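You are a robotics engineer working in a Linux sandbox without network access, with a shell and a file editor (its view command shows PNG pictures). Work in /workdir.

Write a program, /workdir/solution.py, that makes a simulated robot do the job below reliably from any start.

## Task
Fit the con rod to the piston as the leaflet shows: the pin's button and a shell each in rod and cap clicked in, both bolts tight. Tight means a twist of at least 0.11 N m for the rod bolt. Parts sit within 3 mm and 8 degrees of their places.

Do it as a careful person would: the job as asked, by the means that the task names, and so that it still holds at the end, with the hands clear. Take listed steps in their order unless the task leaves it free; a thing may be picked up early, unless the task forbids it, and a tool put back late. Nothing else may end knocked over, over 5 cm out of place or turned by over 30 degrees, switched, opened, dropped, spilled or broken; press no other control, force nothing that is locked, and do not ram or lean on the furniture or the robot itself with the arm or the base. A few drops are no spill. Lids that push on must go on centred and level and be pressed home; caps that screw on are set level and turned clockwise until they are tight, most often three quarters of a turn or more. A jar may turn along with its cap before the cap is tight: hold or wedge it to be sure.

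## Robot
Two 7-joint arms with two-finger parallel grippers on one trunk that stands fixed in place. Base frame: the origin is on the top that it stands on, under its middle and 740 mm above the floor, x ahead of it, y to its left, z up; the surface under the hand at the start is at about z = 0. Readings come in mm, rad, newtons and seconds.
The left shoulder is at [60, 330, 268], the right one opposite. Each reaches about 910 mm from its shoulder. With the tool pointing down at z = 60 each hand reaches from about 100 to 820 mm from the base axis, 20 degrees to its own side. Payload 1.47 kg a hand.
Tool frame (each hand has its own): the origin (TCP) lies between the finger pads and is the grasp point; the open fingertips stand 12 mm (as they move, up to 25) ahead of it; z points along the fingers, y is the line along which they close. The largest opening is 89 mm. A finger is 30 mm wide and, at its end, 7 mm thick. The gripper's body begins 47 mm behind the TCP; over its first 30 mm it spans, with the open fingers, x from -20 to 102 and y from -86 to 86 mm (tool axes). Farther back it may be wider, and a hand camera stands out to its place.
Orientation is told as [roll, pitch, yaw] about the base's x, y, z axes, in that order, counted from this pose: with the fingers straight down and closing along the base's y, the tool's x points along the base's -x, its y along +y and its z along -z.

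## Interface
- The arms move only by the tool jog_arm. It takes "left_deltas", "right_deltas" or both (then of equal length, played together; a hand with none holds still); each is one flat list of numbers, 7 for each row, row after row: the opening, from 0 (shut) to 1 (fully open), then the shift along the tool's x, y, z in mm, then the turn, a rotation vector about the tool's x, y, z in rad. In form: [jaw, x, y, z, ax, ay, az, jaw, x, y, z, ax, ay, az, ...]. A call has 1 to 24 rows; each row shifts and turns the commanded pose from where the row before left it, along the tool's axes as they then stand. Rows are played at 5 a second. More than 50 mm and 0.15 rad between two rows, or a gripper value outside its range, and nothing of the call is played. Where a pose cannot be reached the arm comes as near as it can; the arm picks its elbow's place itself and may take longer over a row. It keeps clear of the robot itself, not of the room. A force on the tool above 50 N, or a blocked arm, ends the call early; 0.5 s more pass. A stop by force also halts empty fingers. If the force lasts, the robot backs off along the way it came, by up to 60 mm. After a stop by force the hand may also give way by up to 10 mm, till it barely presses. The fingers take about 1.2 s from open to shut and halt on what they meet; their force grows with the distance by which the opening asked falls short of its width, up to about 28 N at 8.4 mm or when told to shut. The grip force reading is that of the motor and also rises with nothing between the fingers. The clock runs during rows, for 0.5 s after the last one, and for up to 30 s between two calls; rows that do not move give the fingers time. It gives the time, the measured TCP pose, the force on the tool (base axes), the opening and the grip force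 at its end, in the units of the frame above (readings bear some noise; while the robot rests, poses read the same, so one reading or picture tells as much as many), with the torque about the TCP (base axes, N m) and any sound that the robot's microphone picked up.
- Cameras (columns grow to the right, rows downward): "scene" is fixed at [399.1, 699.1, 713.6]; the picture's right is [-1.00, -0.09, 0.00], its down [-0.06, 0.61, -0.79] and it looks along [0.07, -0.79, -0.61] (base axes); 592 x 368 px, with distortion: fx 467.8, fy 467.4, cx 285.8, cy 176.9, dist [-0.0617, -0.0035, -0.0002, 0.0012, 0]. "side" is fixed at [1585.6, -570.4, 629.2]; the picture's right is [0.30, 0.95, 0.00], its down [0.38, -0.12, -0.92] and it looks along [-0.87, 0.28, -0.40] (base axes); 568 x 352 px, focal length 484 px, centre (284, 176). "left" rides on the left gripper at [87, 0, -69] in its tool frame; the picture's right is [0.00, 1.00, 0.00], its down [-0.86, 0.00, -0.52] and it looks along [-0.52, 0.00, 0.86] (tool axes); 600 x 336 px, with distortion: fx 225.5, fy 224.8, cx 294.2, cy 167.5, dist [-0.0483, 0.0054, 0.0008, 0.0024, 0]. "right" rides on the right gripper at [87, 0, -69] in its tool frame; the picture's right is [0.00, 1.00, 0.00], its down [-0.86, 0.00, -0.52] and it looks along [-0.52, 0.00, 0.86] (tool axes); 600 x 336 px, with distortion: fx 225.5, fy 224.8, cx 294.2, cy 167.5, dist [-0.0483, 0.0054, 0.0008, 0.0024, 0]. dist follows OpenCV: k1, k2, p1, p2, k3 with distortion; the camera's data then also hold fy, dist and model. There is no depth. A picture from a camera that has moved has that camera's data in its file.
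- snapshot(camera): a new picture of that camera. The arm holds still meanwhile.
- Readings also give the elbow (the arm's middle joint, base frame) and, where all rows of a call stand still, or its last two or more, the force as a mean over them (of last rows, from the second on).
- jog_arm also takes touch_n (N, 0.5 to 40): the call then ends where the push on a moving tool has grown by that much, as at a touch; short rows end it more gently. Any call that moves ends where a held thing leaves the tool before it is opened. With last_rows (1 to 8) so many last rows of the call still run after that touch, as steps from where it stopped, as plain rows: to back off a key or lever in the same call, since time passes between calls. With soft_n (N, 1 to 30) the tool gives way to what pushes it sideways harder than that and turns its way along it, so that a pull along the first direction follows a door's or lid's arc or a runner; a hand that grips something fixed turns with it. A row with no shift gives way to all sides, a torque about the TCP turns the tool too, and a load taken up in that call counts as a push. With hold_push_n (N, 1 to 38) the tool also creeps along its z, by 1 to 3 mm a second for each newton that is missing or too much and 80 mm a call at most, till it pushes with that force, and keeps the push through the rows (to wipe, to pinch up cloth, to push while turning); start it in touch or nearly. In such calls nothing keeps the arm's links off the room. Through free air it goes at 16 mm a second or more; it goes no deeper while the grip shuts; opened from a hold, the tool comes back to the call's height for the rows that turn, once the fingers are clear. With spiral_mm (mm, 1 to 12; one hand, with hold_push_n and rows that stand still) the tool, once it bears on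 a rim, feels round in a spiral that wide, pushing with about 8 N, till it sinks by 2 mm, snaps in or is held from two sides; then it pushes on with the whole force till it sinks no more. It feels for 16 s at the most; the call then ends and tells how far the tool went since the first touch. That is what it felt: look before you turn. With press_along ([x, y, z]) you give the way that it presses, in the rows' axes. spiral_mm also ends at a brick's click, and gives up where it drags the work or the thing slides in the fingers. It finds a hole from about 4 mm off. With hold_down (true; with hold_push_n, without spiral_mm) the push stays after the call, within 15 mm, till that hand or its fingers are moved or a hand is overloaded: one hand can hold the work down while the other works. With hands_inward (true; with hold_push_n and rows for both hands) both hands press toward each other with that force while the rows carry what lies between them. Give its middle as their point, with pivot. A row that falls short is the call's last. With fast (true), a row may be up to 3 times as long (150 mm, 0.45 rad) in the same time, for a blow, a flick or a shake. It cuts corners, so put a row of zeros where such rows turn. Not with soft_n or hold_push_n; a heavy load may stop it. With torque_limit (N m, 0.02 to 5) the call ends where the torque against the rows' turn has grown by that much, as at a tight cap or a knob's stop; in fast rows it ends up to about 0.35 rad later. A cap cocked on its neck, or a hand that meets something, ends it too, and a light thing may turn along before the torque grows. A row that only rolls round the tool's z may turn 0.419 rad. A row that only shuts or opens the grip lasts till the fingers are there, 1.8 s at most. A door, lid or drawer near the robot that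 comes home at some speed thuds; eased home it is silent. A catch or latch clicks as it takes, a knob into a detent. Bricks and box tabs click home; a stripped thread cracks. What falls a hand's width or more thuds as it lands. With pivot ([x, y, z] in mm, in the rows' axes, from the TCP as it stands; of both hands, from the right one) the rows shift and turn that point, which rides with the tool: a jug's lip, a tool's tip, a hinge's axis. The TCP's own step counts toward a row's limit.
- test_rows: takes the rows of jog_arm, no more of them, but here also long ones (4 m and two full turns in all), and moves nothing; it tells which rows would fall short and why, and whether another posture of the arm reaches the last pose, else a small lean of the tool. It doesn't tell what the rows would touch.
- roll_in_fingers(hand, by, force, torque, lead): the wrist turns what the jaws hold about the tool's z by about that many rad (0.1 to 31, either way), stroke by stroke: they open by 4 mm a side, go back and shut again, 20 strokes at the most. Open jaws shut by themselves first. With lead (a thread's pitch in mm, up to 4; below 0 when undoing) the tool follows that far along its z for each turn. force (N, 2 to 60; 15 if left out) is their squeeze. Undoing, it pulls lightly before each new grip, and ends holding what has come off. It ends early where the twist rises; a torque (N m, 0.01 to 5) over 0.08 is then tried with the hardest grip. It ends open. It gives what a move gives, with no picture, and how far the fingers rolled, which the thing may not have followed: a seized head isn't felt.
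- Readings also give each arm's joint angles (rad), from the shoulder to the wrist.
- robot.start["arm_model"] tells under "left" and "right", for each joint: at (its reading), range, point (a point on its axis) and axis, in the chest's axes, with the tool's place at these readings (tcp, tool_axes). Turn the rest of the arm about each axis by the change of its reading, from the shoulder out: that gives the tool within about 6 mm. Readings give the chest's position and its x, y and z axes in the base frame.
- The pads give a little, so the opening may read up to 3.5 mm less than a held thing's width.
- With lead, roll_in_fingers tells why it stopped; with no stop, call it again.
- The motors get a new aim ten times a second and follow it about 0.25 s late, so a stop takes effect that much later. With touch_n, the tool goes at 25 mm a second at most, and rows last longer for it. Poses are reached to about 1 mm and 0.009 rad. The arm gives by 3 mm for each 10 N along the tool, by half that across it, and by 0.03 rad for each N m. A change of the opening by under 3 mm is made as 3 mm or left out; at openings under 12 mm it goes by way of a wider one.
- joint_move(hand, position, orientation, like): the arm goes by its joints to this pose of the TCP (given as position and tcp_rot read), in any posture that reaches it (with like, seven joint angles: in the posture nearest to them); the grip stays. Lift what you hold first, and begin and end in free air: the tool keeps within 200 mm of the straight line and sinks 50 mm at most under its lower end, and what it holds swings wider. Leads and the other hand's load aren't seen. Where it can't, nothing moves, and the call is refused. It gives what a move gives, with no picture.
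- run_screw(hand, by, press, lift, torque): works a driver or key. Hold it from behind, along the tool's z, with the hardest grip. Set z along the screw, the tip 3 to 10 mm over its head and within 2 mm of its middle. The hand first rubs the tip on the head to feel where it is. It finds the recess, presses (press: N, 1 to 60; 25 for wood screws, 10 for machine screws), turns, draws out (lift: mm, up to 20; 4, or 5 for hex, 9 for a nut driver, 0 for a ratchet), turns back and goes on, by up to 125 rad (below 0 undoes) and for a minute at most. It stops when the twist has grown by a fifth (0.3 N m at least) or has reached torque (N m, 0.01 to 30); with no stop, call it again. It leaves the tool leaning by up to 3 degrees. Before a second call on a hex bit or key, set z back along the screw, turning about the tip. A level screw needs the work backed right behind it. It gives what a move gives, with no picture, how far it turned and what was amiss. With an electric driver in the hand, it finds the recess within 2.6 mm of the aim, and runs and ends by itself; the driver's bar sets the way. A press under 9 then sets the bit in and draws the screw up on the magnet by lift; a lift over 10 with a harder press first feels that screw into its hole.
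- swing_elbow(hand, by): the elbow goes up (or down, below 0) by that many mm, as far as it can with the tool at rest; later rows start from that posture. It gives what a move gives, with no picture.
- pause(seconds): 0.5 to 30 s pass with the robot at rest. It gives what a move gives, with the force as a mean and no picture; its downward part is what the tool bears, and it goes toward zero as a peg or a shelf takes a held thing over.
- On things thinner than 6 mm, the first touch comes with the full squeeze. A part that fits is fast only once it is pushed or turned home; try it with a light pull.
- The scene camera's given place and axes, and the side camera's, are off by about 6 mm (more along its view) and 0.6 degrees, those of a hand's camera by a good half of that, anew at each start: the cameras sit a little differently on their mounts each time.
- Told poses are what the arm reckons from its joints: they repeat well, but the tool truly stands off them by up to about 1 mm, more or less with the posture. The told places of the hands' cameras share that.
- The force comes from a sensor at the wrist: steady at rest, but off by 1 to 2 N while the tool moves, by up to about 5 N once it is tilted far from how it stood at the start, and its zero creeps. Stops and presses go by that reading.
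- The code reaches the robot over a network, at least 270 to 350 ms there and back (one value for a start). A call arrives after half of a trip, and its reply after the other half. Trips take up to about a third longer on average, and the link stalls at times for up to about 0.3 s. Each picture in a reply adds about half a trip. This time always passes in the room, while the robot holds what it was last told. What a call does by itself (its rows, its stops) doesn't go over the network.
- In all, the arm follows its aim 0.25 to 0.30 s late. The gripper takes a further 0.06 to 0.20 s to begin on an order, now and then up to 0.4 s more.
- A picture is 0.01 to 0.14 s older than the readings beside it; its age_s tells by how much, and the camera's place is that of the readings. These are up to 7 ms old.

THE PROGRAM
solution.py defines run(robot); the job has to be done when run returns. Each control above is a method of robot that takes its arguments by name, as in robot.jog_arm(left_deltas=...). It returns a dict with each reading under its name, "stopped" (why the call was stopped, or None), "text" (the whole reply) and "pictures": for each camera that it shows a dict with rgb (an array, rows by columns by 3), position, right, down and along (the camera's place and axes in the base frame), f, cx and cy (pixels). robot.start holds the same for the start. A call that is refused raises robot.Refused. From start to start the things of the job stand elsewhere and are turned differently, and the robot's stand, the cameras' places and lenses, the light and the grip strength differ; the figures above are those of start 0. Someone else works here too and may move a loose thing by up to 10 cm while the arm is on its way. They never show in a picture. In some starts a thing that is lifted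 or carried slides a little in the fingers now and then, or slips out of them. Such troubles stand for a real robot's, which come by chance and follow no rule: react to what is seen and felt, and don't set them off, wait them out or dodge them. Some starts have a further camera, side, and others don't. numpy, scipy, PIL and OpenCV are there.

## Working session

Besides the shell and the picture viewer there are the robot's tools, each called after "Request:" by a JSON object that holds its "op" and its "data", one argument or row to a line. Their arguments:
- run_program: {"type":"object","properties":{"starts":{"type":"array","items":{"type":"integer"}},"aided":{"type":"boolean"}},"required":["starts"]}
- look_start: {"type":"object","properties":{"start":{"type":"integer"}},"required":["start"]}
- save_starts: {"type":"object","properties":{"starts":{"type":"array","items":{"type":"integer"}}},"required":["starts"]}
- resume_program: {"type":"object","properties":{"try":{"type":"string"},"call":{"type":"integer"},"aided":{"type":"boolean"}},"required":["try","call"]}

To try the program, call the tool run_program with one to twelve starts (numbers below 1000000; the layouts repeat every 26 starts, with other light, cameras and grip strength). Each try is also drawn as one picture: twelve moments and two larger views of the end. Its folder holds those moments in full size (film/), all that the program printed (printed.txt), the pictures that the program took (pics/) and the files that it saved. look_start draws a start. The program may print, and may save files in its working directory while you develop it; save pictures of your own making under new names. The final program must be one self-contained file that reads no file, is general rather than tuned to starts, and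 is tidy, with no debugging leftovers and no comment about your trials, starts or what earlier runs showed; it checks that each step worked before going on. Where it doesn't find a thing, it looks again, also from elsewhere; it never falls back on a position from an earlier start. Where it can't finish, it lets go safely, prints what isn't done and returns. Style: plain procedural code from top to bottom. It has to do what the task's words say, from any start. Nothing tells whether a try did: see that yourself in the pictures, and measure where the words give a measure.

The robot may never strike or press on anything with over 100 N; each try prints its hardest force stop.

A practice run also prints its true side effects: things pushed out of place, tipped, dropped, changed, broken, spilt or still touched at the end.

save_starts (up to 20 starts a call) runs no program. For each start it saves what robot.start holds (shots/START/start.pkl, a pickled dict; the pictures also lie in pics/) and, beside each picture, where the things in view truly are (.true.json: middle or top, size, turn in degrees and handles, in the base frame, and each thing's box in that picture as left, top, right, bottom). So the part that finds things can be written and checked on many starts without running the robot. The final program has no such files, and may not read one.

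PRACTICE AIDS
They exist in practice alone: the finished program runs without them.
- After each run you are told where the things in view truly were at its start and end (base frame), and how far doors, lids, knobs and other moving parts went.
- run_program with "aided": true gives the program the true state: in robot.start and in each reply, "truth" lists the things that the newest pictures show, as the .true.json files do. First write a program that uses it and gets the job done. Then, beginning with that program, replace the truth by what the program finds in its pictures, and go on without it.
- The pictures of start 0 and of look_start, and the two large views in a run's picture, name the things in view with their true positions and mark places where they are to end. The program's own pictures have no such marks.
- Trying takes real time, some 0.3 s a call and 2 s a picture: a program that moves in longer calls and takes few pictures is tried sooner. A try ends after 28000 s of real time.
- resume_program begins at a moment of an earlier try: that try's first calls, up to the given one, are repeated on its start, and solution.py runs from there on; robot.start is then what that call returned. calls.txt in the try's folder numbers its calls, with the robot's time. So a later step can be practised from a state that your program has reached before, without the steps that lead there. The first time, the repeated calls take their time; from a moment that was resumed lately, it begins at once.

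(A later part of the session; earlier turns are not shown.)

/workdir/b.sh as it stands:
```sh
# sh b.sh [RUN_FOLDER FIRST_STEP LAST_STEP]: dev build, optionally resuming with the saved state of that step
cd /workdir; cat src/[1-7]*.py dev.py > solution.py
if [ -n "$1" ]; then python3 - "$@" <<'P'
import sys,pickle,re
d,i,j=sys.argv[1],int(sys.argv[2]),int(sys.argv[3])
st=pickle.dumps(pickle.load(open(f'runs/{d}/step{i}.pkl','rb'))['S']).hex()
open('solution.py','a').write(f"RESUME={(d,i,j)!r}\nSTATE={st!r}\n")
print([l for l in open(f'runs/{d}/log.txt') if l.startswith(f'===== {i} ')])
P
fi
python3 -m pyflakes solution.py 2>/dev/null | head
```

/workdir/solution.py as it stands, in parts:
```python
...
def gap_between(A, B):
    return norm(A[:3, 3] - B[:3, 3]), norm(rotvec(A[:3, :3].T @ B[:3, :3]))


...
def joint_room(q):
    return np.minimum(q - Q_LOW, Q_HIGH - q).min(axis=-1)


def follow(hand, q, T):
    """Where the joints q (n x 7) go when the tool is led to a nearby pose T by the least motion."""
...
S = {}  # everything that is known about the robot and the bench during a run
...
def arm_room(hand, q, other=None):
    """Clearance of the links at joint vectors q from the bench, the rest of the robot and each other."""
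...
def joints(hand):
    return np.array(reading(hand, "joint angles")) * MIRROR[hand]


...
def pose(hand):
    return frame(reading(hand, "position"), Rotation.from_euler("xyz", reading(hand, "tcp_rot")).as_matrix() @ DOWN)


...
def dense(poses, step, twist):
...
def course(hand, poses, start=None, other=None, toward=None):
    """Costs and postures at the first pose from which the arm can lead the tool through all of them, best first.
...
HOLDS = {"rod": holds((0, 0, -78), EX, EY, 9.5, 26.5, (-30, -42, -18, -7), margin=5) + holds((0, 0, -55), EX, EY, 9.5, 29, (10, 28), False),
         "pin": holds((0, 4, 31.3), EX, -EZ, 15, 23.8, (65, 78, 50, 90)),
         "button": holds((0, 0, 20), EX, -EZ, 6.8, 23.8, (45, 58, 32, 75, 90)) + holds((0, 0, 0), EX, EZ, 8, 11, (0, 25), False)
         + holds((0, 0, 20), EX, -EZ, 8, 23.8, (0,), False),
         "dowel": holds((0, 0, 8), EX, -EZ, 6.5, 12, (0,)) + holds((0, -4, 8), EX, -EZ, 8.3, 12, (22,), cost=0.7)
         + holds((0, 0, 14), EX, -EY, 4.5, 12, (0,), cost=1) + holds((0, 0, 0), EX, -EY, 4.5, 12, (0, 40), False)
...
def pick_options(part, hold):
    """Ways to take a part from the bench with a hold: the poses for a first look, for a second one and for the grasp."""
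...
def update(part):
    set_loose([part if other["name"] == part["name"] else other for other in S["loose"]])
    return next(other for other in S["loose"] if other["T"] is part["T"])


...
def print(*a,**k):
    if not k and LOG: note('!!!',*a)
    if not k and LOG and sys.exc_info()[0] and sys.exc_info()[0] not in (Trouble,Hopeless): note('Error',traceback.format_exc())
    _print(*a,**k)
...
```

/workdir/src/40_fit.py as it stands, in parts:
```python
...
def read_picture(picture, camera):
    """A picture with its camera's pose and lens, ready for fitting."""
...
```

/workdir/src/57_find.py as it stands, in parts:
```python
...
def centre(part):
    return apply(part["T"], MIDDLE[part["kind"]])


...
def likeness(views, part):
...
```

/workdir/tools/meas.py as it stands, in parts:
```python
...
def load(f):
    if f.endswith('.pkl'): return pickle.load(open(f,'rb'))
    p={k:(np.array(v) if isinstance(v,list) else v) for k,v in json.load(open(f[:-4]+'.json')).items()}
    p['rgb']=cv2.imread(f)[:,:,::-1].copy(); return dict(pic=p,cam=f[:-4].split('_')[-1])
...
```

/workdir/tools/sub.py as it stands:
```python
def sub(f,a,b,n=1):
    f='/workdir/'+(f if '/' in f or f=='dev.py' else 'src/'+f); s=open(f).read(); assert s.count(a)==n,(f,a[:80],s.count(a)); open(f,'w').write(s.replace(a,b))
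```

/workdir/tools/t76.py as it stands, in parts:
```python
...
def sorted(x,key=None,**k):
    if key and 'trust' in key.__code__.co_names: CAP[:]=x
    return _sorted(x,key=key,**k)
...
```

```bash
cd /workdir && cat src/30_motion.py
```

```text
# ----------------------------------------------------------------------------------------------
# Moving the arms
# ----------------------------------------------------------------------------------------------
FULL_GAP = 89.0
RANDOM = np.random.default_rng(0)


class Trouble(Exception):
    """A step did not work and has to be looked at again."""


class Hopeless(Exception):
    """A step cannot be done."""


def pose(hand):
    return frame(reading(hand, "position"), Rotation.from_euler("xyz", reading(hand, "tcp_rot")).as_matrix() @ DOWN)


def force(hand):
    return np.array(reading(hand, "contact_force"))


def call(name, **given):
    S["reply"] = getattr(S["robot"], name)(**given)
    S["heard"] += [line for line in S["reply"]["text"].splitlines() if line.startswith("heard")]
    for hand, held in list(S["held"].items()):
        if reading(hand, "finger_gap") < held["width"] - 7:
            del S["held"][hand]
            S["aim"][hand] = pose(hand)
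            lose(held["kind"], apply(pose(hand) @ held["part"], MIDDLE[held["kind"]]))
            rest(1.0)
            raise Trouble(f"the {held['kind']} has left the fingers")
    return S["reply"]


def lose(kind, place):
    """Notes that a part has to be looked for around a place, lying any way."""
    S["dropped"].add(kind)
    note_place(kind, place)


def note_place(kind, place):
    """Keeps the places at which parts of a kind have been, the latest first."""
    S["places"][kind] = [place] + [old for old in S["places"].get(kind, []) if norm((old - place)[:2]) > 60]


def rest(seconds=0.5):
    call("pause", seconds=seconds)


def commanded(hand):
    """The pose that the hand was last told, or the measured one if a stop has changed that."""
    aim, now = S["aim"][hand], pose(hand)
    off, askew = gap_between(aim, now)
    return frame(aim[:3, 3] if off < 1.0 else now[:3, 3], aim[:3, :3] if askew < 0.011 else now[:3, :3])


def rows_between(hand, A, B, step, twist=0.12):
    distance, angle = gap_between(A, B)
    count = max(1, int(np.ceil(max(distance / step, angle / twist))))
    stations = [blend(A, B, s) for s in np.linspace(0, 1, count + 1)]
    steps = [inv(a) @ b for a, b in zip(stations, stations[1:])]
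    return [np.r_[S["jaw"][hand], D[:3, 3], rotvec(D[:3, :3])] for D in steps]


def play(hand, rows, **options):
    """Plays rows and tells why they stopped, or None."""
    for first in range(0, len(rows), 24):
        stopped = call("jog_arm", **{hand + "_deltas": np.ravel(rows[first:first + 24]).tolist()}, **options)["stopped"]
        if stopped:
            S["aim"][hand] = pose(hand)
            return stopped.split(";")[0]
    return None


def line(hand, *poses, step=20.0, **options):
    """Leads the tool straight through the poses and tells why it stopped, or None."""
    path = [commanded(hand), *poses]
    S["aim"][hand] = poses[-1]
    return play(hand, [row for A, B in zip(path, path[1:]) for row in rows_between(hand, A, B, step)], **options)


def glide(hand, *poses, step=20.0, **options):
    """A straight move through free air, which has to arrive."""
    stopped = line(hand, *poses, step=step, **options)
    if not stopped and gap_between(pose(hand), poses[-1])[0] > 1.5:
        stopped = line(hand, poses[-1], step=step, **options)
    if stopped or gap_between(pose(hand), poses[-1])[0] > 4:
        raise Trouble(f"the {hand} hand did not arrive ({stopped})")


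def settle(hand, T, point=(0, 0, 0)):
    """Trims the hand's place until a point that rides on it stands where the pose T puts it."""
    for _ in range(2):
        error = apply(T, point) - apply(pose(hand), point)
        if not 0.35 < norm(error) < 4:
            return
        play(hand, [np.r_[S["jaw"][hand], error @ T[:3, :3], 0, 0, 0]])


def set_gap(hand, gap):
    """Drives the fingers to an opening and gives the opening that they came to."""
    S["jaw"][hand] = float(np.clip(gap / FULL_GAP, 0, 1))
    play(hand, [np.r_[S["jaw"][hand], np.zeros(6)]] * 2)
    return reading(hand, "finger_gap")


def dense(poses, step, twist):
    found = [poses[0]]
    for A, B in zip(poses, poses[1:]):
        distance, angle = gap_between(A, B)
        count = max(1, int(np.ceil(max(distance / step, angle / twist))))
        found += [blend(A, B, s) for s in np.linspace(0, 1, count + 1)[1:]]
    return found


def travel(q, goal):
    """A measure of the joints' way from postures to a goal."""
    return np.abs(q - goal) @ [1, 1, 1, 1, 0.7, 0.8, 0.3]


def course(hand, poses, start=None, other=None, toward=None):
    """Costs and postures at the first pose from which the arm can lead the tool through all of them, best first.

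    Ways with a part in the hand count most: the way here if it has one, or the way on toward a posture.
    From a given start, the arm may use up some of its margins."""
    other = S["parked"][OTHER[hand]] if other is None else other
    first = q = postures(hand, poses[0], 72) if start is None else start[None]
    cost = np.zeros(len(q))
    for T in dense(poses, 45, 0.25):
        if not len(q):
            break
        q, arrived = follow(hand, q, T)
        room, free = arm_room(hand, q, other), joint_room(q)
        strain = (2 * np.maximum(1 - room / 40, 0) ** 2 + 2 * np.maximum(1 - room / 14, 0) ** 2 + 2 * np.maximum(1 - free / 0.45, 0) ** 2
                  + 3 * np.maximum(1.0 - q[:, 3], 0) + 3 * np.maximum(0.35 - np.abs(np.sin(q[:, 5])), 0)
                  + np.maximum(480 - links(hand, q)[1][3][:, 2], 0) / 120 + np.maximum(np.abs(q[:, [0, 2]]) - 1.6, 0).sum(axis=1))
        good = arrived & (room > 0) & (free > 0.1) if start is None else arrived & (room > -12) & (free > 0.02)
        first, q, cost = first[good], q[good], np.maximum(cost, strain)[good]
    cost += (0.15 if hand in S["held"] else 0.04) * travel(first, joints(hand)) + (0 if toward is None else 0.15 * travel(first, toward))
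    cost += max((SHOULDER[hand][1] - poses[0][1, 3]) / SHOULDER[hand][1] - 1, 0)
    order = np.argsort(cost)
    return cost[order], first[order]


def joint_path(hand, goal, leeway, margin):
    """Joint vectors that lead from where the arm stands to the goal with a margin of room round it, or None.

    The tool rises by no more than the leeway above the higher end, and keeps well over the bench if that is small.
    The elbow stays high, since the robot takes another posture than the one asked if that is low."""
    other, balls = whole_arm(OTHER[hand]), tool_balls(hand)

    def rooms(q):
        Rs, ps = links(hand, q)
        poses = np.tile(np.eye(4), (len(q), 1, 1))
        poses[:, :3, :3], poses[:, :3, 3] = Rs[6], ps[6]
        room, height = tool_room(poses, balls, other=other)
        ease = np.minimum(100 * joint_room(q), (ps[3][:, 2] - 300) / 8)
        return np.c_[arm_room(hand, q, other), ease, allowed_room(poses, balls) + 12], np.minimum(room, height - S["unknown height"]), ps[6]

    ends = np.array([joints(hand), goal])
    arm_ends, tool_ends, places = rooms(ends)
    edge = min(apply(inv(S["F"]), places)[:, 1].min() - 25, -100 - leeway / 2)

    def reach(a, b):
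        """The share of the way from a to b that is free."""
        shares = np.linspace(0, 1, int(np.abs(b - a).max() / 0.035) + 2)
        q = a + shares[:, None] * (b - a)
        arm, tool, place = rooms(q)
        away = np.abs(q[:, None] - ends)[..., None]
        least = np.minimum(arm_ends + 100 * away[:, :, :4].max(axis=2), np.maximum(arm_ends, 0) + 15 * away.max(axis=2))
        bad = np.any(arm < np.minimum(least.min(axis=1) - 1, margin), axis=1)
        bad |= tool < np.minimum((tool_ends - 2 + 0.2 * cdist(place, places)).min(axis=1), 1.6 * margin)
        bad |= (place[:, 2] > places[:, 2].max() + leeway) | (apply(inv(S["F"]), place)[:, 1] < edge)
        return shares[max(bad.argmax() - 3, 0)] if bad.any() else 1.0

    trees = [[[q]] for q in ends]
    for tree in trees:
        for _ in range(4):
            q = tree[-1][-1]
            raised, arrived = follow(hand, q[None], moved(tool_pose(hand, q), 60 * EZ))
            if arrived[0] and joint_room(raised[0]) > 0.03 and reach(q, raised[0]) == 1:
                tree.append(tree[-1] + [raised[0]])
    path = next((a + b[::-1] for a in trees[0] for b in trees[1] if reach(a[-1], b[-1]) == 1), None)
    for attempt in range(500):
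        if path:
            break
        aim = ends[0] + RANDOM.uniform() * (ends[1] - ends[0]) + RANDOM.normal(size=7) * (0.5 + attempt / 200)
        aim, grown = np.clip(aim, Q_LOW + 0.25, Q_HIGH - 0.25), {}
        for side in (attempt % 2, 1 - attempt % 2):
            branch = min(trees[side], key=lambda b: norm(b[-1] - aim))
            share = reach(branch[-1], aim)
            if share == 0:
                break
            aim = branch[-1] + share * (aim - branch[-1])
            grown[side] = branch + [aim]
            trees[side].append(grown[side])
        if len(grown) == 2 and share == 1:
            path = grown[0] + grown[1][-2::-1]
    short = path and [path[0]]
    while path and len(path) > 1:
        path = path[next(i for i in range(len(path) - 1, 0, -1) if i == 1 or reach(path[0], path[i]) == 1):]
        short.append(path[0])
    return lowered(hand, short, reach) if short and hand in S["held"] else short


def lowered(hand, path, reach):
    """A path with its middle brought down to the level of its lower end where that is free, so that a part is carried low."""
    nodes = [path[0]]
    for a, b in zip(path, path[1:]):
        nodes += list(np.linspace(a, b, int(gap_between(tool_pose(hand, a), tool_pose(hand, b))[0] / 170) + 2)[1:])
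    level = min(tool_pose(hand, q)[2, 3] for q in (path[0], path[-1]))
    for i in list(range(1, len(nodes) - 1)) * 5:
        T = tool_pose(hand, nodes[i])
        q, arrived = follow(hand, nodes[i][None], moved(T, -40 * EZ))
        if T[2, 3] > level + 25 and arrived[0] and reach(nodes[i - 1], q[0]) == 1 and reach(q[0], nodes[i + 1]) == 1:
            nodes[i] = q[0]
    return nodes


def euler(T):
    R = T[:3, :3] @ DOWN
    yaw = np.arctan2(R[1, 0], R[0, 0])
    R = rot(-yaw * EZ) @ R
    return [float(a) for a in (np.arctan2(-R[1, 2], R[1, 1]), np.arctan2(-R[2, 0], R[0, 0]), yaw)]


def joint_move(hand, q):
    S["aim"][hand] = T = tool_pose(hand, q)
    return call("joint_move", hand=hand, position=T[:3, 3].tolist(), orientation=euler(T), like=(q * MIRROR[hand]).tolist())["stopped"]


def swing(hand, a, b):
    """One straight stretch in joint space, in pieces that the robot takes as they are. An arm that is stopped backs off."""
    if np.max(np.abs(b - a) * [1, 1, 1, 1, 1, 1, 0.5]) < 0.7:
        try:
            stopped = joint_move(hand, b)
            if stopped:
                S["bumps"] += "force" in stopped or "blocked" in stopped
                joint_move(hand, a)
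                raise (Trouble if S["bumps"] < 3 else Hopeless)(f"the {hand} arm was stopped on its way")
            return norm(np.subtract(*arm_balls(hand, np.array([joints(hand), b]))[0]), axis=1).max() < 50 and np.abs(joints(hand) - b).max() < 0.6
        except S["robot"].Refused:
            if np.abs(b - a).max() < 0.12:
                return False
    return swing(hand, a, (a + b) / 2) and swing(hand, (a + b) / 2, b)


def back_out(hand):
    """Moves a hand that finds no way on by a short straight step to where it has more room."""
    here, balls, found = pose(hand), tool_balls(hand), []
    for way in (EZ, -here[:3, 2], EX, -EX, EY, -EY):
        poses = dense([here, moved(here, 50 * way)], 10, 0.1)
        room, cost = np.minimum(*tool_room(poses, balls)), course(hand, [here, poses[-1]], joints(hand))[0]
        if len(cost) and room.min() > min(room[0] - 2, 5):
            found.append((cost[0] - min(room[-1], 60) / 20 - way[2], poses[-1]))
    if found:
        line(hand, min(found, key=lambda entry: entry[0])[1], step=5, touch_n=6)


def go(hand, choices):
    """Takes the arm through free air to the first of these postures that it finds a way to."""
    for leeway, margin in ((130, 22), (260, 22), (2000, 22), (2000, 11))[0 if hand in S["held"] else 2:]:
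        for goal in choices[:12:3]:
            path = joint_path(hand, goal, leeway, margin)
            if path and all(swing(hand, a, b) for a, b in zip(path, path[1:]) if np.abs(b - a).max() > 0.004):
                return
    back_out(hand)
    raise Trouble(f"the {hand} arm found no way")


def arm_cover(hand, q):
    """Balls that cover an arm and its open gripper in a posture."""
    centres, R, p = arm_balls(hand, q[None])
    tool = np.array([(0, s * 45, -25, 50) for s in (-1, 1)] + [(0, 0, -110, 65), (90, 0, -83, 28)], float)
    return np.concatenate([np.c_[centres[0], ARM_BALLS[:, 4]], np.c_[tool[:, :3] @ R[0].T + p[0], tool[:, 3]]])


def choose_parking():
    """For each arm a posture in which it keeps out of the other's way."""
    S["parked"] = {hand: arm_cover(hand, joints(hand))[:2] for hand in HANDS}
    S["parking"] = {}
    busy = np.array([S["F"][:2, 3], (300, 0)])
    for hand in HANDS:
        found = []
        for angle in rad(np.arange(-150, 151, 30)):
            T = frame(SHOULDER[hand] + 260 * heading(angle) + 170 * EZ, rot(angle * EZ) @ DOWN)
            if tool_room([T], gripper_balls(FULL_GAP))[0][0] > 30:
                cost, q = course(hand, [T])
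                found += [(c + 4 * np.exp(-cdist(arm_cover(hand, p)[5:, :2], busy) / 250).mean(axis=0).sum(), p) for c, p in zip(cost[:8], q)]
        S["parking"][hand] = np.array([p for _, p in sorted(found, key=lambda entry: entry[0])])
    S["parked"] = {hand: arm_cover(hand, S["parking"][hand][0]) for hand in HANDS}


def park(hand):
    if np.abs(joints(hand) - S["parking"][hand][0]).max() > 0.3:
        go(hand, S["parking"][hand])


def take_up(option):
    """Brings a hand to the first pose of an option, with the other arm out of the way."""
    hand = option["hand"]
    if OTHER[hand] not in S["held"]:
        park(OTHER[hand])
    if "straight" in option:
        glide(hand, *option["straight"], step=8, touch_n=8)
    else:
        go(hand, option["postures"])
    return hand
```

```bash
cd /workdir && cut -c1-160 runs/057_start299/log.txt | grep -v "review" | sed -n 1,48p | grep -v "joint"; cat src/10_kin.py | sed -n 95,168p
```

```text
===== 6 the second dowel call 0 0s
3 jog_a r r: 2 [338.2 -260.4 267.9] f [0.5 -0.1 -0.5] g 88.4  
4 snapshot right
7 snapshot right
12 snapshot right
13 jog_a r r: 2 [171.8 -61.9 218.8] f [0.4 -0.4 -0.5] g 28.4  
19 jog_a r r: 2 [4.2 -92.5 137.7] f [0.5 -0.3 -0.7] g 28.4  
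20 snapshot right
  # identify dowel 0 0.2 [ 7. -62.  8.] [ 0. 0. -0.] TRUE [ 0.4 -1.1 0.2] tilt 0/4 [0.24 0.27 0.31 0.32] 
!!! the second dowel: the dowel is out of this postures reach; trying again
34 jog_a r r: 2 [6.4 -81.8 138.9] f [0.3 -0.2 -0.5] g 28.4  
35 snapshot right
  # identify dowel 0 0.19 [ 7. -61.  8.] [ 0.  0.1 -0. ] TRUE [-0.3 -2.3 0.1] tilt 0/4 [0.19 0.24 0.3 0.32] 
36 jog_a r r: 4 [6.7 -80.1 79.3] f [0.4 -0.4 -0.3] g 28.4  
37 snapshot right
38 jog_a r r: 3 [7.1 -80.0 139.9] f [0.2 -0.3 -0.8] g 28.4  
!!! the second dowel: the dowel is not where it was; trying again
    R = np.zeros(np.shape(angles) + (3, 3))
    i, j = (2, 0) if axis == 1 else (0, 1)
    R[..., axis, axis] = 1
    R[..., i, i] = R[..., j, j] = c
    R[..., i, j], R[..., j, i] = -s, s
    return R


def links(hand, q):
    """Rotations and origins of the seven links for joint vectors q (n x 7); the last is the tool."""
    R, Rs = np.eye(3), []
    for i, axis in enumerate((2, 1, 2, 1, 2, 1, 2)):
        R = R @ about(axis, q[:, i])
        Rs.append(R)
    Rs[6] = Rs[6] @ FLANGE_TO_TOOL
    shoulder = np.broadcast_to(SHOULDER[hand], (len(q), 3))
    elbow = shoulder + Rs[2] @ UPPER_ARM
    wrist = elbow + Rs[3] @ FOREARM
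    return Rs, [shoulder, shoulder, shoulder, elbow, wrist, wrist, wrist + Rs[5] @ WRIST]


def tool_pose(hand, q):
    Rs, ps = links(hand, np.asarray(q)[None])
    return frame(ps[6][0], Rs[6][0])


def postures(hand, T, count=48):
    """All joint vectors that reach the tool pose T, sampled over the last joint."""
    q7 = np.linspace(Q_LOW[6] + 0.05, Q_HIGH[6] - 0.05, count)
    R6 = T[:3, :3] @ FLANGE_TO_TOOL @ about(2, -q7)
    reach = T[:3, 3] - R6 @ WRIST - SHOULDER[hand]
    a, b = norm(UPPER_ARM), norm(FOREARM)
    bend = (norm(reach, axis=1) ** 2 - a * a - b * b) / (2 * a * b)
    straight = np.arctan2(UPPER_ARM[0], UPPER_ARM[2]) - np.arctan2(FOREARM[0], FOREARM[2])
    q4 = straight + np.arccos(np.clip(bend, -1, 1))
    local = unit(UPPER_ARM + about(1, q4) @ FOREARM)
    lean = q4 - np.arctan2(local[:, 0], local[:, 2])
    w, y6 = unit(reach), R6[:, :, 1]
    along = np.sum(w * y6, axis=1)
    e1 = unit(y6 - along[:, None] * w)
    c = -along / np.tan(lean) / np.sqrt(np.maximum(1 - along ** 2, 1e-12))
    valid = (np.abs(bend) < 1) & (np.abs(c) < 1)
    found = []
    for side in (1, -1):
        n = c[:, None] * e1 + side * np.sqrt(np.maximum(1 - c * c, 0))[:, None] * np.cross(w, e1)
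        R3 = np.stack([n, np.cross(w, n), w], axis=2) @ about(1, lean - q4)
        R56 = np.swapaxes(R3 @ about(1, q4), 1, 2) @ R6
        q5 = np.arctan2(-R56[:, 0, 1], R56[:, 1, 1])
        q6 = np.arctan2(-R56[:, 2, 0], R56[:, 2, 2])
        for s in (1, -1):
            q1 = np.arctan2(s * R3[:, 1, 2], s * R3[:, 0, 2])
            q2 = s * np.arccos(np.clip(R3[:, 2, 2], -1, 1))
            q3 = np.arctan2(s * R3[:, 2, 1], -s * R3[:, 2, 0])
            found.append(np.stack([q1, q2, q3, q4, q5, q6, q7], axis=1)[valid])
    q = np.concatenate(found)
    return q[joint_room(q) > 0.03]


def joint_room(q):
    return np.minimum(q - Q_LOW, Q_HIGH - q).min(axis=-1)


def follow(hand, q, T):
    """Where the joints q (n x 7) go when the tool is led to a nearby pose T by the least motion."""
    for _ in range(3):
        Rs, ps = links(hand, q)
        spin = np.stack([Rs[i][:, :, a] for i, a in enumerate((2, 1, 2, 1, 2, 1, 2))], axis=1)
        arm = ps[6][:, None] - np.stack(ps, axis=1)
        J = np.swapaxes(np.concatenate([np.cross(spin, arm) / 300, spin], axis=2), 1, 2)
        twist = 0.5 * np.cross(Rs[6], T[:3, :3][None], axis=1).sum(axis=2)
        error = np.concatenate([(T[:3, 3] - ps[6]) / 300, twist], axis=1)
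        step = np.linalg.solve(J @ np.swapaxes(J, 1, 2) + 1e-4 * np.eye(6), error[:, :, None])
        q = q + (np.swapaxes(J, 1, 2) @ step)[:, :, 0]
    return q, norm(error, axis=1) < 0.004
```

```bash
cd /workdir && cat > t91.py <<'E'
import pickle,sys,time
exec(open('solution.py').read().split('# ---------------- development')[0])
np.set_printoptions(precision=2,suppress=True,linewidth=170)
d=pickle.load(open('runs/057_start299/views/020.pkl','rb')); S.update(d['S']); S['reply']=d['reply']
part=[p for p in S['loose'] if p['kind']=='dowel'][0]; print(centre(part), joints('right'))
for n in (14,15,16,17):
  for o in pick_options(part,HOLDS['dowel'][n]):
    print(n,round(o['cost'],1),o['poses'][0][:3,3],o['poses'][0][:3,2],np.round(gap_between(o['poses'][0],pose('right')),2))
    q=joints('right')[None]
    for T in dense([pose('right')]+o['poses'][1:],45,0.25):
        q,a=follow('right',q,T); print('    ',a,arm_room('right',q,S['parked']['left']),joint_room(q),q[0])
    print('   free',course('right',o['poses'])[0][:3],course('right',o['poses'])[1][:1])
E
python3 t91.py; ls runs/057_start299/pics | head; grep -n "def judge" -A32 src/57_find.py; grep -n "def looks" -A28 src/57_find.py
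```

```text
[  4.59 -61.56   8.  ] [-0.07  0.62  2.35  2.73  2.32 -0.86  1.32]
14 1.7 [  4.59 -79.47 139.69] [ 0.    0.34 -0.94] [13.19  0.11]
     [ True] [17.61] [0.43] [-0.07  0.62  2.34  2.73  2.32 -0.86  1.32]
     [ True] [24.04] [0.35] [-0.11  0.52  2.37  2.81  2.21 -0.71  1.45]
     [ True] [12.52] [0.25] [-0.19  0.39  2.46  2.9   2.04 -0.52  1.68]
     [ True] [4.85] [0.19] [-0.26  0.26  2.55  2.97  1.85 -0.39  1.94]
     [False] [-43.54] [0.03] [-0.39  0.16  2.67  3.13  1.2  -0.32  2.62]
   free [4.3  5.28 5.42] [[ 1.31 -0.46  0.42  2.68 -2.89 -0.55 -0.04]]
14 2.0 [  4.59 -96.57 136.67] [ 0.    0.34 -0.94] [4.21 0.11]
     [ True] [17.61] [0.43] [-0.07  0.62  2.34  2.73  2.32 -0.86  1.32]
     [ True] [17.24] [0.32] [-0.13  0.54  2.41  2.84  2.21 -0.71  1.47]
     [ True] [0.57] [0.2] [-0.21  0.42  2.55  2.96  2.04 -0.53  1.75]
     [ True] [1.92] [0.15] [-0.28  0.27  2.61  3.01  1.84 -0.39  1.99]
     [False] [-42.46] [0.03] [-0.41  0.16  2.69  3.13  1.19 -0.31  2.63]
   free [4.76 6.15 6.24] [[ 1.35 -0.52  0.39  2.73 -2.88 -0.56 -0.04]]
14 2.7 [  4.59 -79.47 139.69] [ 0.    0.34 -0.94] [13.19  0.11]
     [ True] [17.61] [0.43] [-0.07  0.62  2.34  2.73  2.32 -0.86  1.32]
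     [ True] [24.04] [0.35] [-0.11  0.52  2.37  2.81  2.21 -0.71  1.45]
     [ True] [12.52] [0.25] [-0.19  0.39  2.46  2.9   2.04 -0.52  1.68]
     [ True] [4.85] [0.19] [-0.26  0.26  2.55  2.97  1.85 -0.39  1.94]
     [False] [-43.54] [0.03] [-0.39  0.16  2.67  3.13  1.2  -0.32  2.62]
   free [4.3  5.28 5.42] [[ 1.31 -0.46  0.42  2.68 -2.89 -0.55 -0.04]]
16 1.5 [  4.59 -80.39 139.09] [ 0.    0.24 -0.97] [12.2  0. ]
     [ True] [17.61] [0.43] [-0.07  0.62  2.34  2.73  2.32 -0.86  1.32]
     [ True] [19.34] [0.4] [-0.05  0.51  2.27  2.76  2.26 -0.73  1.36]
     [ True] [16.36] [0.38] [-0.01  0.38  2.19  2.78  2.22 -0.58  1.4 ]
     [ True] [18.18] [0.36] [ 0.03  0.25  2.13  2.8   2.2  -0.43  1.45]
     [ True] [12.99] [0.35] [ 0.14  0.08  2.01  2.81  2.21 -0.26  1.47]
   free [2.27 2.56 2.69] [[-0.02  0.61  2.28  2.69  2.29 -0.87  1.31]]
16 1.8 [  4.59 -92.49 137.6 ] [ 0.    0.24 -0.97] [0.4 0. ]
     [ True] [17.61] [0.43] [-0.07  0.62  2.34  2.73  2.32 -0.86  1.32]
     [ True] [25.67] [0.38] [-0.06  0.53  2.3   2.78  2.26 -0.73  1.38]
     [ True] [17.27] [0.34] [-0.05  0.41  2.26  2.82  2.21 -0.58  1.45]
     [ True] [13.77] [0.33] [-0.    0.26  2.19  2.83  2.18 -0.43  1.48]
     [ True] [13.01] [0.35] [ 0.14  0.08  2.01  2.81  2.22 -0.26  1.46]
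   free [1.71 2.61 2.67] [[-0.08  0.61  2.35  2.73  2.32 -0.86  1.31]]
16 2.5 [  4.59 -80.39 139.09] [ 0.    0.24 -0.97] [12.2  0. ]
     [ True] [17.61] [0.43] [-0.07  0.62  2.34  2.73  2.32 -0.86  1.32]
     [ True] [19.34] [0.4] [-0.05  0.51  2.27  2.76  2.26 -0.73  1.36]
     [ True] [16.36] [0.38] [-0.01  0.38  2.19  2.78  2.22 -0.58  1.4 ]
     [ True] [18.18] [0.36] [ 0.03  0.25  2.13  2.8   2.2  -0.43  1.45]
     [ True] [12.99] [0.35] [ 0.14  0.08  2.01  2.81  2.21 -0.26  1.47]
   free [2.27 2.56 2.69] [[-0.02  0.61  2.28  2.69  2.29 -0.87  1.31]]
1002_left.json
1002_left.png
1011_right.json
1011_right.png
1014_right.json
1014_right.png
1017_right.json
1017_right.png
1021_right.json
1021_right.png
149:def judge(views, part, may_lean=True):
150-    """The part fitted to the views that show it, with a score from 0 to 1; None if they show too little of it."""
151-    views = [view for view in views if framed(view, project(view, centre(part)), -10)]
152-    if looks(views, part)[1] < 25:
153-        return None
154-    model = SHAPES[part["kind"]]
155-    level = fit(views, model, part["T"], freedoms(centre(part), np.eye(3), (2, 2, 0.7), (0, 0, 5)))
156-    leaning = fit(views, model, level[0], freedoms(centre(part), np.eye(3), (1, 1, 1.5), (5, 5, 3)))
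157-    T, quality = leaning if may_lean and leaning[1] > level[1] + 0.05 else level
158-    return {**part, "T": T, "score": quality * likeness(views, {**part, "T": T})}
159-
160-
161-def identify(views, part):
162-    """Like judge, but unless the part fits very well as it is, it is tried in all the ways that it can lie."""
163-    kind, best = part["kind"], judge(views, part)
164-    if not best or best["score"] > 0.45:
165-        return best
166-    ahead, target = (best["T"] @ inv(RESTS[kind][part["rest"]][0]))[:3, 0], project(views[-1], apply(best["T"], POINTS[kind])).mean(axis=0)
167-    for rest, (lying, period, rarity) in enumerate(RESTS[kind]):
168-        for angle in rad(np.arange(0, period or 1, 15 if SIZE[kind] < 20 else 180)) if rarity <= 1 or kind in S["dropped"] else ():
169-            T = turn(EZ, angle + np.arctan2(ahead[1], ahead[0])) @ lying
170-            middle = apply(T, POINTS[kind].mean(axis=0))
171-            guess = {**part, "rest": rest, "T": moved(T, sight(views[-1], target, middle[2]) - middle)}
172-            other = judge(views, guess) if likeness(views, guess) > best["score"] else None
173-            best = other if other and other["score"] > best["score"] + 0.02 else best
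174-    return best
175-
176-
177-def floating(part):
178-    """Whether a pin is meant to lie in its cradle or to lean, with nothing there that could bear it."""
179-    propped = part["kind"] == "pin" and part["rest"] not in (1, 2)
180-    return propped and distances(apply(part["T"], POINTS["pin"][:300]), S["obstacles"]["holders"] + S["obstacles"]["posts"]).min() > 6
181-
134:def looks(views, part):
135-    """How well a part covers what differs from the mat, how much of it is seen, and how red and how bright it is."""
136-    sums = np.zeros(5)
137-    for view in views:
138-        if framed(view, project(view, centre(part)), 0):
139-            scale = max(1.0, 250 / norm(centre(part) - view["camera"][:3, 3]))
140-            inside, band, corner = stencil(view, part["kind"], part["T"], scale)
141-            area = (np.stack(np.meshgrid(*[np.arange(n) for n in inside.shape[::-1]]), axis=2) + corner + 0.5) * scale - 0.5
142-            foreign, free, green, shade = (sample(view[name], area) for name in ("foreign", "free", "green", "shade"))
143-            hit = foreign * inside
144-            sums += np.array([hit.sum(), (free * inside).sum(), (foreign * band).sum(), (hit * green).sum(), (hit * shade).sum()]) * scale ** 2
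145-    hit, shown, spill, green, shade = sums
146-    return hit / (shown + spill + 5), shown, -green / (hit + 1), shade / (hit + 1)
147-
148-
149-def judge(views, part, may_lean=True):
150-    """The part fitted to the views that show it, with a score from 0 to 1; None if they show too little of it."""
151-    views = [view for view in views if framed(view, project(view, centre(part)), -10)]
152-    if looks(views, part)[1] < 25:
153-        return None
154-    model = SHAPES[part["kind"]]
155-    level = fit(views, model, part["T"], freedoms(centre(part), np.eye(3), (2, 2, 0.7), (0, 0, 5)))
156-    leaning = fit(views, model, level[0], freedoms(centre(part), np.eye(3), (1, 1, 1.5), (5, 5, 3)))
157-    T, quality = leaning if may_lean and leaning[1] > level[1] + 0.05 else level
158-    return {**part, "T": T, "score": quality * likeness(views, {**part, "T": T})}
159-
160-
161-def identify(views, part):
162-    """Like judge, but unless the part fits very well as it is, it is tried in all the ways that it can lie."""
```

```bash
cd /workdir && cat > t92.py <<'E'
import pickle,sys,time
exec(open('solution.py').read().split('# ---------------- development')[0])
np.set_printoptions(precision=2,suppress=True,linewidth=170)
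ims=[]
for n in (20,35,37):
    d=pickle.load(open('runs/057_start299/views/%03d.pkl'%n,'rb')); ims.append(cv2.imdecode(d['view']['rgb'],1)[:,150:450,::-1])
cv2.imwrite('v/t.png',cv2.resize((255*(np.hstack(ims)/255)**.7).astype(np.uint8),None,fx=1.5,fy=1.5))
E
python3 t92.py; sed -n 1,133p src/57_find.py; sed -n 182,241p src/57_find.py
```

```text
# ----------------------------------------------------------------------------------------------
# Finding the loose parts
# ----------------------------------------------------------------------------------------------
def solid_prisms(solid):
    """An obstacle as prisms, in slices so that it still shows where it reaches behind a camera."""
    T, half, radius = solid
    levels = np.linspace(-half[2], half[2], int(half[2] / 25) + 2)
    return placed(T, [tube(*zs, radius) if radius else cuboid(*zip(-half[:2], half[:2]), zs) for zs in zip(levels, levels[1:])])


def standing(skip=()):
    """Prisms of all that stands on the bench for good, or has been fitted, and can hide a part."""
    found = [p for name in (*ROBOT, "cartons") for solid in S["obstacles"][name] for p in solid_prisms(solid)]
    return found + [p for name, (kind, T) in S["fitted"].items() if name not in skip for p in placed(T, PRISMS[kind])]


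def arm_mask(view):
    mask = silhouette(view, view["gripper"])
    depth = apply(inv(view["camera"]), view["arms"][:, :3])[:, 2]
    for ball in view["arms"][depth > view["arms"][:, 3]]:
        across = axes(ball[:3] - view["camera"][:3, 3], EY + 0.3 * EX)[:, :2]
        cv2.fillConvexPoly(mask, np.round(project(view, ball[:3] + circle(ball[3] + 4) @ across.T)).astype(np.int32), 1)
    return mask


def read_bench(view):
    """Adds to a view which pixels show free bench top, and how much each differs from the mat (0 to 1)."""
    blue, green, bright = colours(view)
    rows, columns = green.shape
    pixels = np.stack(np.meshgrid(np.arange(0, columns, 4), np.arange(0, rows, 4)), axis=2) + 1.5
    spots = apply(inv(S["F"]), sight(view, pixels, 0))[..., :2]
    bench = np.all((spots > BENCH_LOW) & (spots < BENCH_HIGH), axis=2).astype(np.uint8)
    covered = cv2.dilate(arm_mask(view) | silhouette(view, standing()), np.ones((5, 5), np.uint8))
    free = (cv2.resize(bench, None, fx=4, fy=4, interpolation=cv2.INTER_NEAREST)[:rows, :columns] > 0) & (covered == 0)
    mat = free & ~blue & (green > 0.6 * np.median(green[free])) if free.any() else free
    usual = []
    for layer in (green, bright):
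        small = [cv2.resize((mat * a).astype(np.float32), None, fx=0.25, fy=0.25, interpolation=cv2.INTER_AREA) for a in (layer, 1)]
        total, share = (cv2.GaussianBlur(a, (0, 0), 3.5) + 0.01 * cv2.GaussianBlur(a, (0, 0), 15) + 1e-5 * a.mean() for a in small)
        usual.append(cv2.resize(total / np.maximum(share, 1e-12), (columns, rows)))
    greyer = np.clip(((usual[0] - green) / np.maximum(usual[0], 0.15) - 0.25) / 0.5, 0, 1)
    lit = np.clip((np.abs(bright - usual[1]) - 0.2) / 0.5, 0, 1)
    view.update(free=free.astype(np.float32), green=green, shade=bright - usual[1], foreign=((1 - (1 - greyer) * (1 - lit)) * free * ~blue).astype(np.float32))
    return view


def find_leaflet(views):
    """The leaflet's pose, from a pale board that has the green mat before it and beside it, and how well that fits."""
    evidence = []
    for view in map(read_bench, views):
        usual = np.percentile(view["green"][view["free"] > 0], 75) if view["free"].any() else 1.0
        mat = np.clip(view["green"] / usual * 4 - 1.5, 0, 1).astype(np.float32)
        evidence.append((view, [(1 - mat) * view["free"] - 2 * mat, (2 * mat - 1) * view["free"]]))
    marks = [(x, -95 + 0.577 * z, z, 0) for x in (-200, -100, 0, 100, 200) for z in (10, 80, 160, 250)]
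    marks += [(x, -108, 0, 1) for x in np.arange(-200, 201, 40)] + [(s * 222, y, 0, 1) for s in SIDES for y in (-100, -80)]
    ahead = np.arctan2(S["F"][1, 0], S["F"][0, 0])
    T, score = best_place(evidence, marks, ahead + rad(np.arange(-50, 51, 2)))
    return fit(views, SHAPES["leaflet"], T, freedoms(T[:3, 3], np.eye(3), (5, 5, 0), (0, 0, 1.2)))[0], score


def surface_points(kind):
    """Points spread over a part's surface, in its own frame."""
    found = []
    for p in PRISMS[kind]:
        grid = np.stack(np.meshgrid(*[np.arange(a + 0.7, b, 1.5) for a, b in zip(p["a"].min(axis=0), p["a"].max(axis=0))]), axis=2).reshape(-1, 2)
        grid = grid[within(p, grid)]
        levels = np.linspace(p["low"] + 0.5, p["high"] - 0.5, int((p["high"] - p["low"]) / 1.5) + 1)
        found.append(apply(p["T"], np.c_[np.tile(grid, (len(levels), 1)), np.repeat(levels, len(grid))]))
    found = np.concatenate(found)
    return found[RANDOM.permutation(len(found))[:2500]]


POINTS = {kind: surface_points(kind) for kind in RESTS}
SIZE = {kind: norm(POINTS[kind] - MIDDLE[kind], axis=1).max() for kind in RESTS}


def stencil(view, kind, T, scale):
    """A part's outline in a view shrunk by scale, with a band round it, and the pixel of its first corner."""
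    pixels = (project(view, apply(T, POINTS[kind])) + 0.5) / scale - 0.5
    corner = np.floor(pixels.min(axis=0)).astype(int) - 4
    cells = np.round(pixels - corner).astype(int)
    inside = np.zeros(cells.max(axis=0)[::-1] + 5, np.uint8)
    inside[cells[:, 1], cells[:, 0]] = 1
    inside = cv2.morphologyEx(inside, cv2.MORPH_CLOSE, np.ones((3, 3), np.uint8))
    return inside.astype(np.float32), (cv2.dilate(inside, np.ones((7, 7), np.uint8)) - inside).astype(np.float32), corner


def cut(image, first, size):
    return sample(image, np.stack(np.meshgrid(np.arange(size[0]), np.arange(size[1])), axis=2) + first)


def guesses(view, wanted, near=None, radius=0.0):
    """Poses at which parts of the wanted kinds and rests would explain a patch that differs from the mat."""
    labels, _ = ndimage.label(ndimage.binary_closing(view["foreign"] > 0.5, iterations=2))
    found = []
    for number, box in enumerate(ndimage.find_objects(labels), 1):
        pixels = np.argwhere(labels[box] == number)[:, ::-1] + [box[1].start, box[0].start]
        spot = sight(view, pixels.mean(axis=0), 12)
        ray = spot - view["camera"][:3, 3]
        grain = (ray @ view["camera"][:3, 2]) / view["focal"][0]
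        if grain > 2.6 or -ray[2] < 0.45 * norm(ray) or (near is not None and norm((spot - near)[:2]) > radius + 40):
            continue
        scale = max(1.0, 1.5 / grain)
        shrunk = [cv2.resize(view[name], None, fx=1 / scale, fy=1 / scale, interpolation=cv2.INTER_AREA) for name in ("foreign", "free")]
        low, high = pixels.min(axis=0) / scale, pixels.max(axis=0) / scale
        for kind, rest in wanted:
            lying, period, rarity = RESTS[kind][rest]
            span = 1.3 * SIZE[kind] / grain / scale + 8
            first = np.minimum(low - span, high - 1.7 * span).astype(int)
            seen, known = (cut(image, first, np.maximum(high + span, low + 1.7 * span) - first) for image in shrunk)
            tries = []
            for angle in rad(np.arange(0, period or 1, 10 if SIZE[kind] > 28 else 15)):
                T = turn(EZ, angle) @ lying
                T = moved(T, (spot - apply(T, MIDDLE[kind])) * [1, 1, 0])
                inside, band, corner = stencil(view, kind, T, scale)
                if not 0.2 < len(pixels) / scale ** 2 / inside.sum() < (60 if rarity < 1 else 3) or np.any(np.greater(inside.shape, seen.shape)):
                    break
                hit, spill, shown = (cv2.matchTemplate(a, b, cv2.TM_CCORR) for a, b in ((seen, inside), (seen, band), (known, inside)))
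                overlap = hit / (0.7 * shown + 0.3 * inside.sum() + spill)
                row, column = np.unravel_index(overlap.argmax(), overlap.shape)
                middle = apply(T, MIDDLE[kind])
                there = sight(view, project(view, middle) + (first + [column, row] - corner) * scale, middle[2])
                tries.append({"overlap": overlap[row, column], "kind": kind, "rest": rest, "T": moved(T, there - middle)})
            found += sorted(tries, key=lambda guess: -guess["overlap"])[:1]
    return [guess for guess in found if guess["overlap"] > 0.3]


def centre(part):
    return apply(part["T"], MIDDLE[part["kind"]])



def likeness(views, part):
    if floating(part):
        return 0.0
    overlap, shown, red, shade = looks(views, part)
    (usual_red, usual_shade), rarity = TINTS[part["kind"]], RESTS[part["kind"]][part["rest"]][2]
    tint = np.exp(-((red - usual_red) / 0.25) ** 2 - ((shade - usual_shade) / 0.7 / (1 + rarity)) ** 2)
    return overlap * tint * shown / (shown + 25) * (1 - 0.15 * rarity)


def clashing(views, a, b):
    """Whether two parts claim the same patch, on the bench or in all the views that show them."""
    if norm(centre(a) - centre(b)) > SIZE[a["kind"]] + SIZE[b["kind"]] + 40:
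        return False
    points = [apply(part["T"], POINTS[part["kind"]][:400]) for part in (a, b)]

    def shared(flats):
        gaps = cdist(*[flat[:, :2] for flat in flats])
        return max(np.mean(gaps.min(axis=0) < 3), np.mean(gaps.min(axis=1) < 3))

    seen = [shared([sight(view, project(view, p), 0) for p in points]) for view in views if framed(view, project(view, centre(a)), 0)]
    return shared(points) > 0.25 or min(seen, default=0) > 0.6


def boxes(kind, T):
    return [block(T @ p["T"], (*p["a"].min(axis=0), p["low"]), (*p["a"].max(axis=0), p["high"])) for p in PRISMS[kind]]


def set_loose(parts):
    kinds = [part["kind"] for part in parts]
    S["loose"] = [{**part, "name": f"loose {part['kind']} {kinds[:number].count(part['kind'])}"} for number, part in enumerate(parts)]
    S["obstacles"] = {name: solids for name, solids in S["obstacles"].items() if not name.startswith("loose")}
    S["obstacles"].update({part["name"]: boxes(part["kind"], part["T"]) for part in S["loose"]})


def trust(part):
    """A part's score, lessened for each miss at that place."""
    return part["score"] * 0.75 ** sum(kind == part["kind"] and norm(place - centre(part)) < 25 for kind, place in S["misses"])


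def review(views, near=None, radius=0.0):
    """Brings the list of loose parts up to date with these views, near a point or all over the bench."""
    views = [read_bench(view) for view in views]
    wanted = [(kind, rest) for kind in set(S["to fit"]) for rest, (_, _, rarity) in enumerate(RESTS[kind]) if rarity < 1 or kind in S["dropped"]]
    fresh = []
    for guess in sorted((g for view in views for g in guesses(view, wanted, near, radius)), key=lambda g: -g["overlap"]):
        if not any((g["kind"], g["rest"]) == (guess["kind"], guess["rest"]) and norm(centre(g) - centre(guess)) < 6 for g in fresh):
            fresh.append(guess)
    found, kept = [], []
    for part in S["loose"]:
        close = near is not None and norm((centre(part) - near)[:2]) < radius
        found.append(close and judge(views, part) or {**part, "score": min(part["score"], 0.25)})
    for like, guess in sorted(((likeness(views, guess), guess) for guess in fresh), key=lambda entry: -entry[0]):
        if like > 0.22 and not any(part["score"] > 0.7 * like and clashing(views, part, guess) for part in found):
            found += filter(None, [judge(views, guess)])
    for part in sorted(found, key=lambda p: -p["score"] * SIZE[p["kind"]] ** 0.35):
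        same = sum(other["kind"] == part["kind"] and trust(other) >= trust(part) for other in kept)
        if part["score"] > 0.1 and same < S["to fit"].count(part["kind"]) and not any(clashing(views, part, other) for other in kept):
            kept.append(part)
    set_loose(kept)
```

View /workdir/v/t.png

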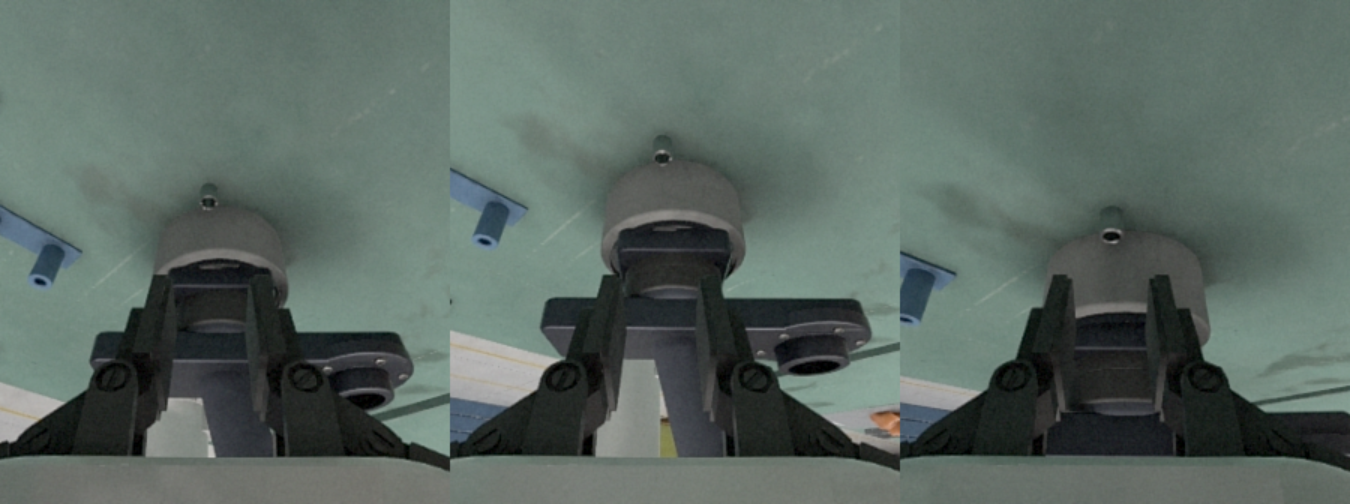

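```bash
cd /workdir && cat > /tmp/e.py <<'E'
exec(open('tools/sub.py').read())
sub('57_find.py','''    T, quality = leaning if may_lean and leaning[1] > level[1] + 0.05 else level
    return {**part, "T": T, "score": quality * likeness(views, {**part, "T": T})}''','''    T, quality = leaning if may_lean and part["kind"] != "dowel" and leaning[1] > level[1] + 0.05 else level
    return {**part, "T": T, "edges": quality, "score": quality * likeness(views, {**part, "T": T})}''')
E
python3 /tmp/e.py; sh b.sh; cat > t93.py <<'E'
import pickle,sys,time,glob,re
src=open('solution.py').read()
exec(src.split('# ---------------- development')[0])
np.set_printoptions(precision=2,suppress=True,linewidth=170)
NAMES={'rod':'con rod','pin':'gudgeon pin','button':'pin button','dowel':'ring dowel','copper shell':'copper bearing shell','bright shell':'bright bearing shell','cap':'rod cap','lined cap':'rod cap','bolt':'rod bolt'}
for run_ in sorted(glob.glob('runs/05[1567]_*'))+sorted(glob.glob('runs/04[89]_*')):
    L=open(run_+'/log.txt').read().split('\n')
    for i,l in enumerate(L):
        m=re.search(r'the (\w+( shell| cap)?) is not where it was',l)
        if not m: continue
        prev=[x for x in L[max(i-6,0):i] if re.match(r'\d+ ',x)]
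        if 'jog_a' not in prev[-1]: continue
        n=int([x for x in prev if 'snapshot' in x][-1].split()[0])
        d=pickle.load(open(run_+'/views/%03d.pkl'%n,'rb')); S.update(d['S']); S['reply']=d['reply']
        v=d['view']; v2=read_picture({'rgb':cv2.imdecode(v['rgb'],1),**v.get('picture',{})},v['camera']) if False else None
        v={**v,'rgb':cv2.imdecode(v['rgb'],1).astype(np.float32)}
        v=revive(v) if 'revive' in globals() else v
        print(run_,n,m.group(1),list(v.keys())); sys.exit()
E
python3 t93.py; grep -n "def read_picture" -A22 src/40_fit.py src/55_look.py | cut -c1-200; ls tools
```

```text
runs/051_start261 226 copper shell ['camera', 'focal', 'centre', 'dist', 'hand', 'tool', 'gap', 'gripper', 'arms', 'rgb']
src/40_fit.py:106:def read_picture(picture, camera):
src/40_fit.py-107-    """A picture with its camera's pose and lens, ready for fitting."""
src/40_fit.py-108-    rgb = picture["rgb"].astype(np.float32)
src/40_fit.py-109-    soft = cv2.GaussianBlur(rgb, (0, 0), 1.0)
src/40_fit.py-110-    gx, gy = cv2.Sobel(soft, -1, 1, 0, scale=1 / 8), cv2.Sobel(soft, -1, 0, 1, scale=1 / 8)
src/40_fit.py-111-    xx, xy, yy = (gx * gx).sum(axis=2), (gx * gy).sum(axis=2), (gy * gy).sum(axis=2)
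src/40_fit.py-112-    return {"rgb": rgb, "light": (rgb / 255) ** 2.2, "camera": camera, "slants": np.dstack([xx, xy, yy]) / (xx + yy + 40)[..., None],
src/40_fit.py-113-            "focal": np.array([picture["f"], picture.get("fy", picture["f"])]), "centre": np.array([picture["cx"], picture["cy"]]),
src/40_fit.py-114-            "dist": np.array(picture.get("dist", np.zeros(5)))}
src/40_fit.py-115-
src/40_fit.py-116-
src/40_fit.py-117-def distort(view, xy):
src/40_fit.py-118-    k1, k2, p1, p2, k3 = view["dist"]
src/40_fit.py-119-    x, y = xy[..., 0], xy[..., 1]
src/40_fit.py-120-    r = np.minimum(x * x + y * y, 3.5)
src/40_fit.py-121-    gain = 1 + r * (k1 + r * (k2 + r * k3))
src/40_fit.py-122-    return np.stack([x * gain + 2 * p1 * x * y + p2 * (r + 2 * x * x), y * gain + p1 * (r + 2 * y * y) + 2 * p2 * x * y], axis=-1)
src/40_fit.py-123-
src/40_fit.py-124-
src/40_fit.py-125-def project(view, points):
src/40_fit.py-126-    """Pixels of points; those behind the camera fall far outside the picture."""
src/40_fit.py-127-    local = apply(inv(view["camera"]), points)
src/40_fit.py-128-    xy = np.clip(local[..., :2] / np.maximum(local[..., 2:], 1e-3), -8, 8)
carve.py
carve2.py
diag.py
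dry.py
dryall.sh
ev.sh
lg.sh
lib.py
meas.py
mont.py
prep.py
res.py
rv.py
scene.py
slides.py
sub.py
t1.py
t10.py
t11.py
t12.py
t13.py
t14.py
t15.py
t16.py
t17.py
t18.py
t19.py
t2.py
t20.py
t21.py
t22.py
t23.py
t24.py
t25.py
t26.py
t27.py
t3.py
t30.py
t31.py
t4.py
t40.py
t41.py
t42.py
t43.py
t44.py
t45.py
t46.py
t47.py
t48.py
t49.py
t5.py
t50.py
t51.py
t52.py
t53.py
t54.py
t55.py
t56.py
t57.py
t6.py
t60.py
t61.py
t62.py
t63.py
t64.py
t65.py
t66.py
t67.py
t68.py
t69.py
t7.py
t70.py
t71.py
t72.py
t73.py
t74.py
t75.py
t76.py
t77.py
t78.py
t79.py
t8.py
t80.py
t81.py
t82.py
t83.py
t84.py
t85.py
t86.py
t87.py
t88.py
t9.py
t90.py
t91.py
t92.py
vw.py
```

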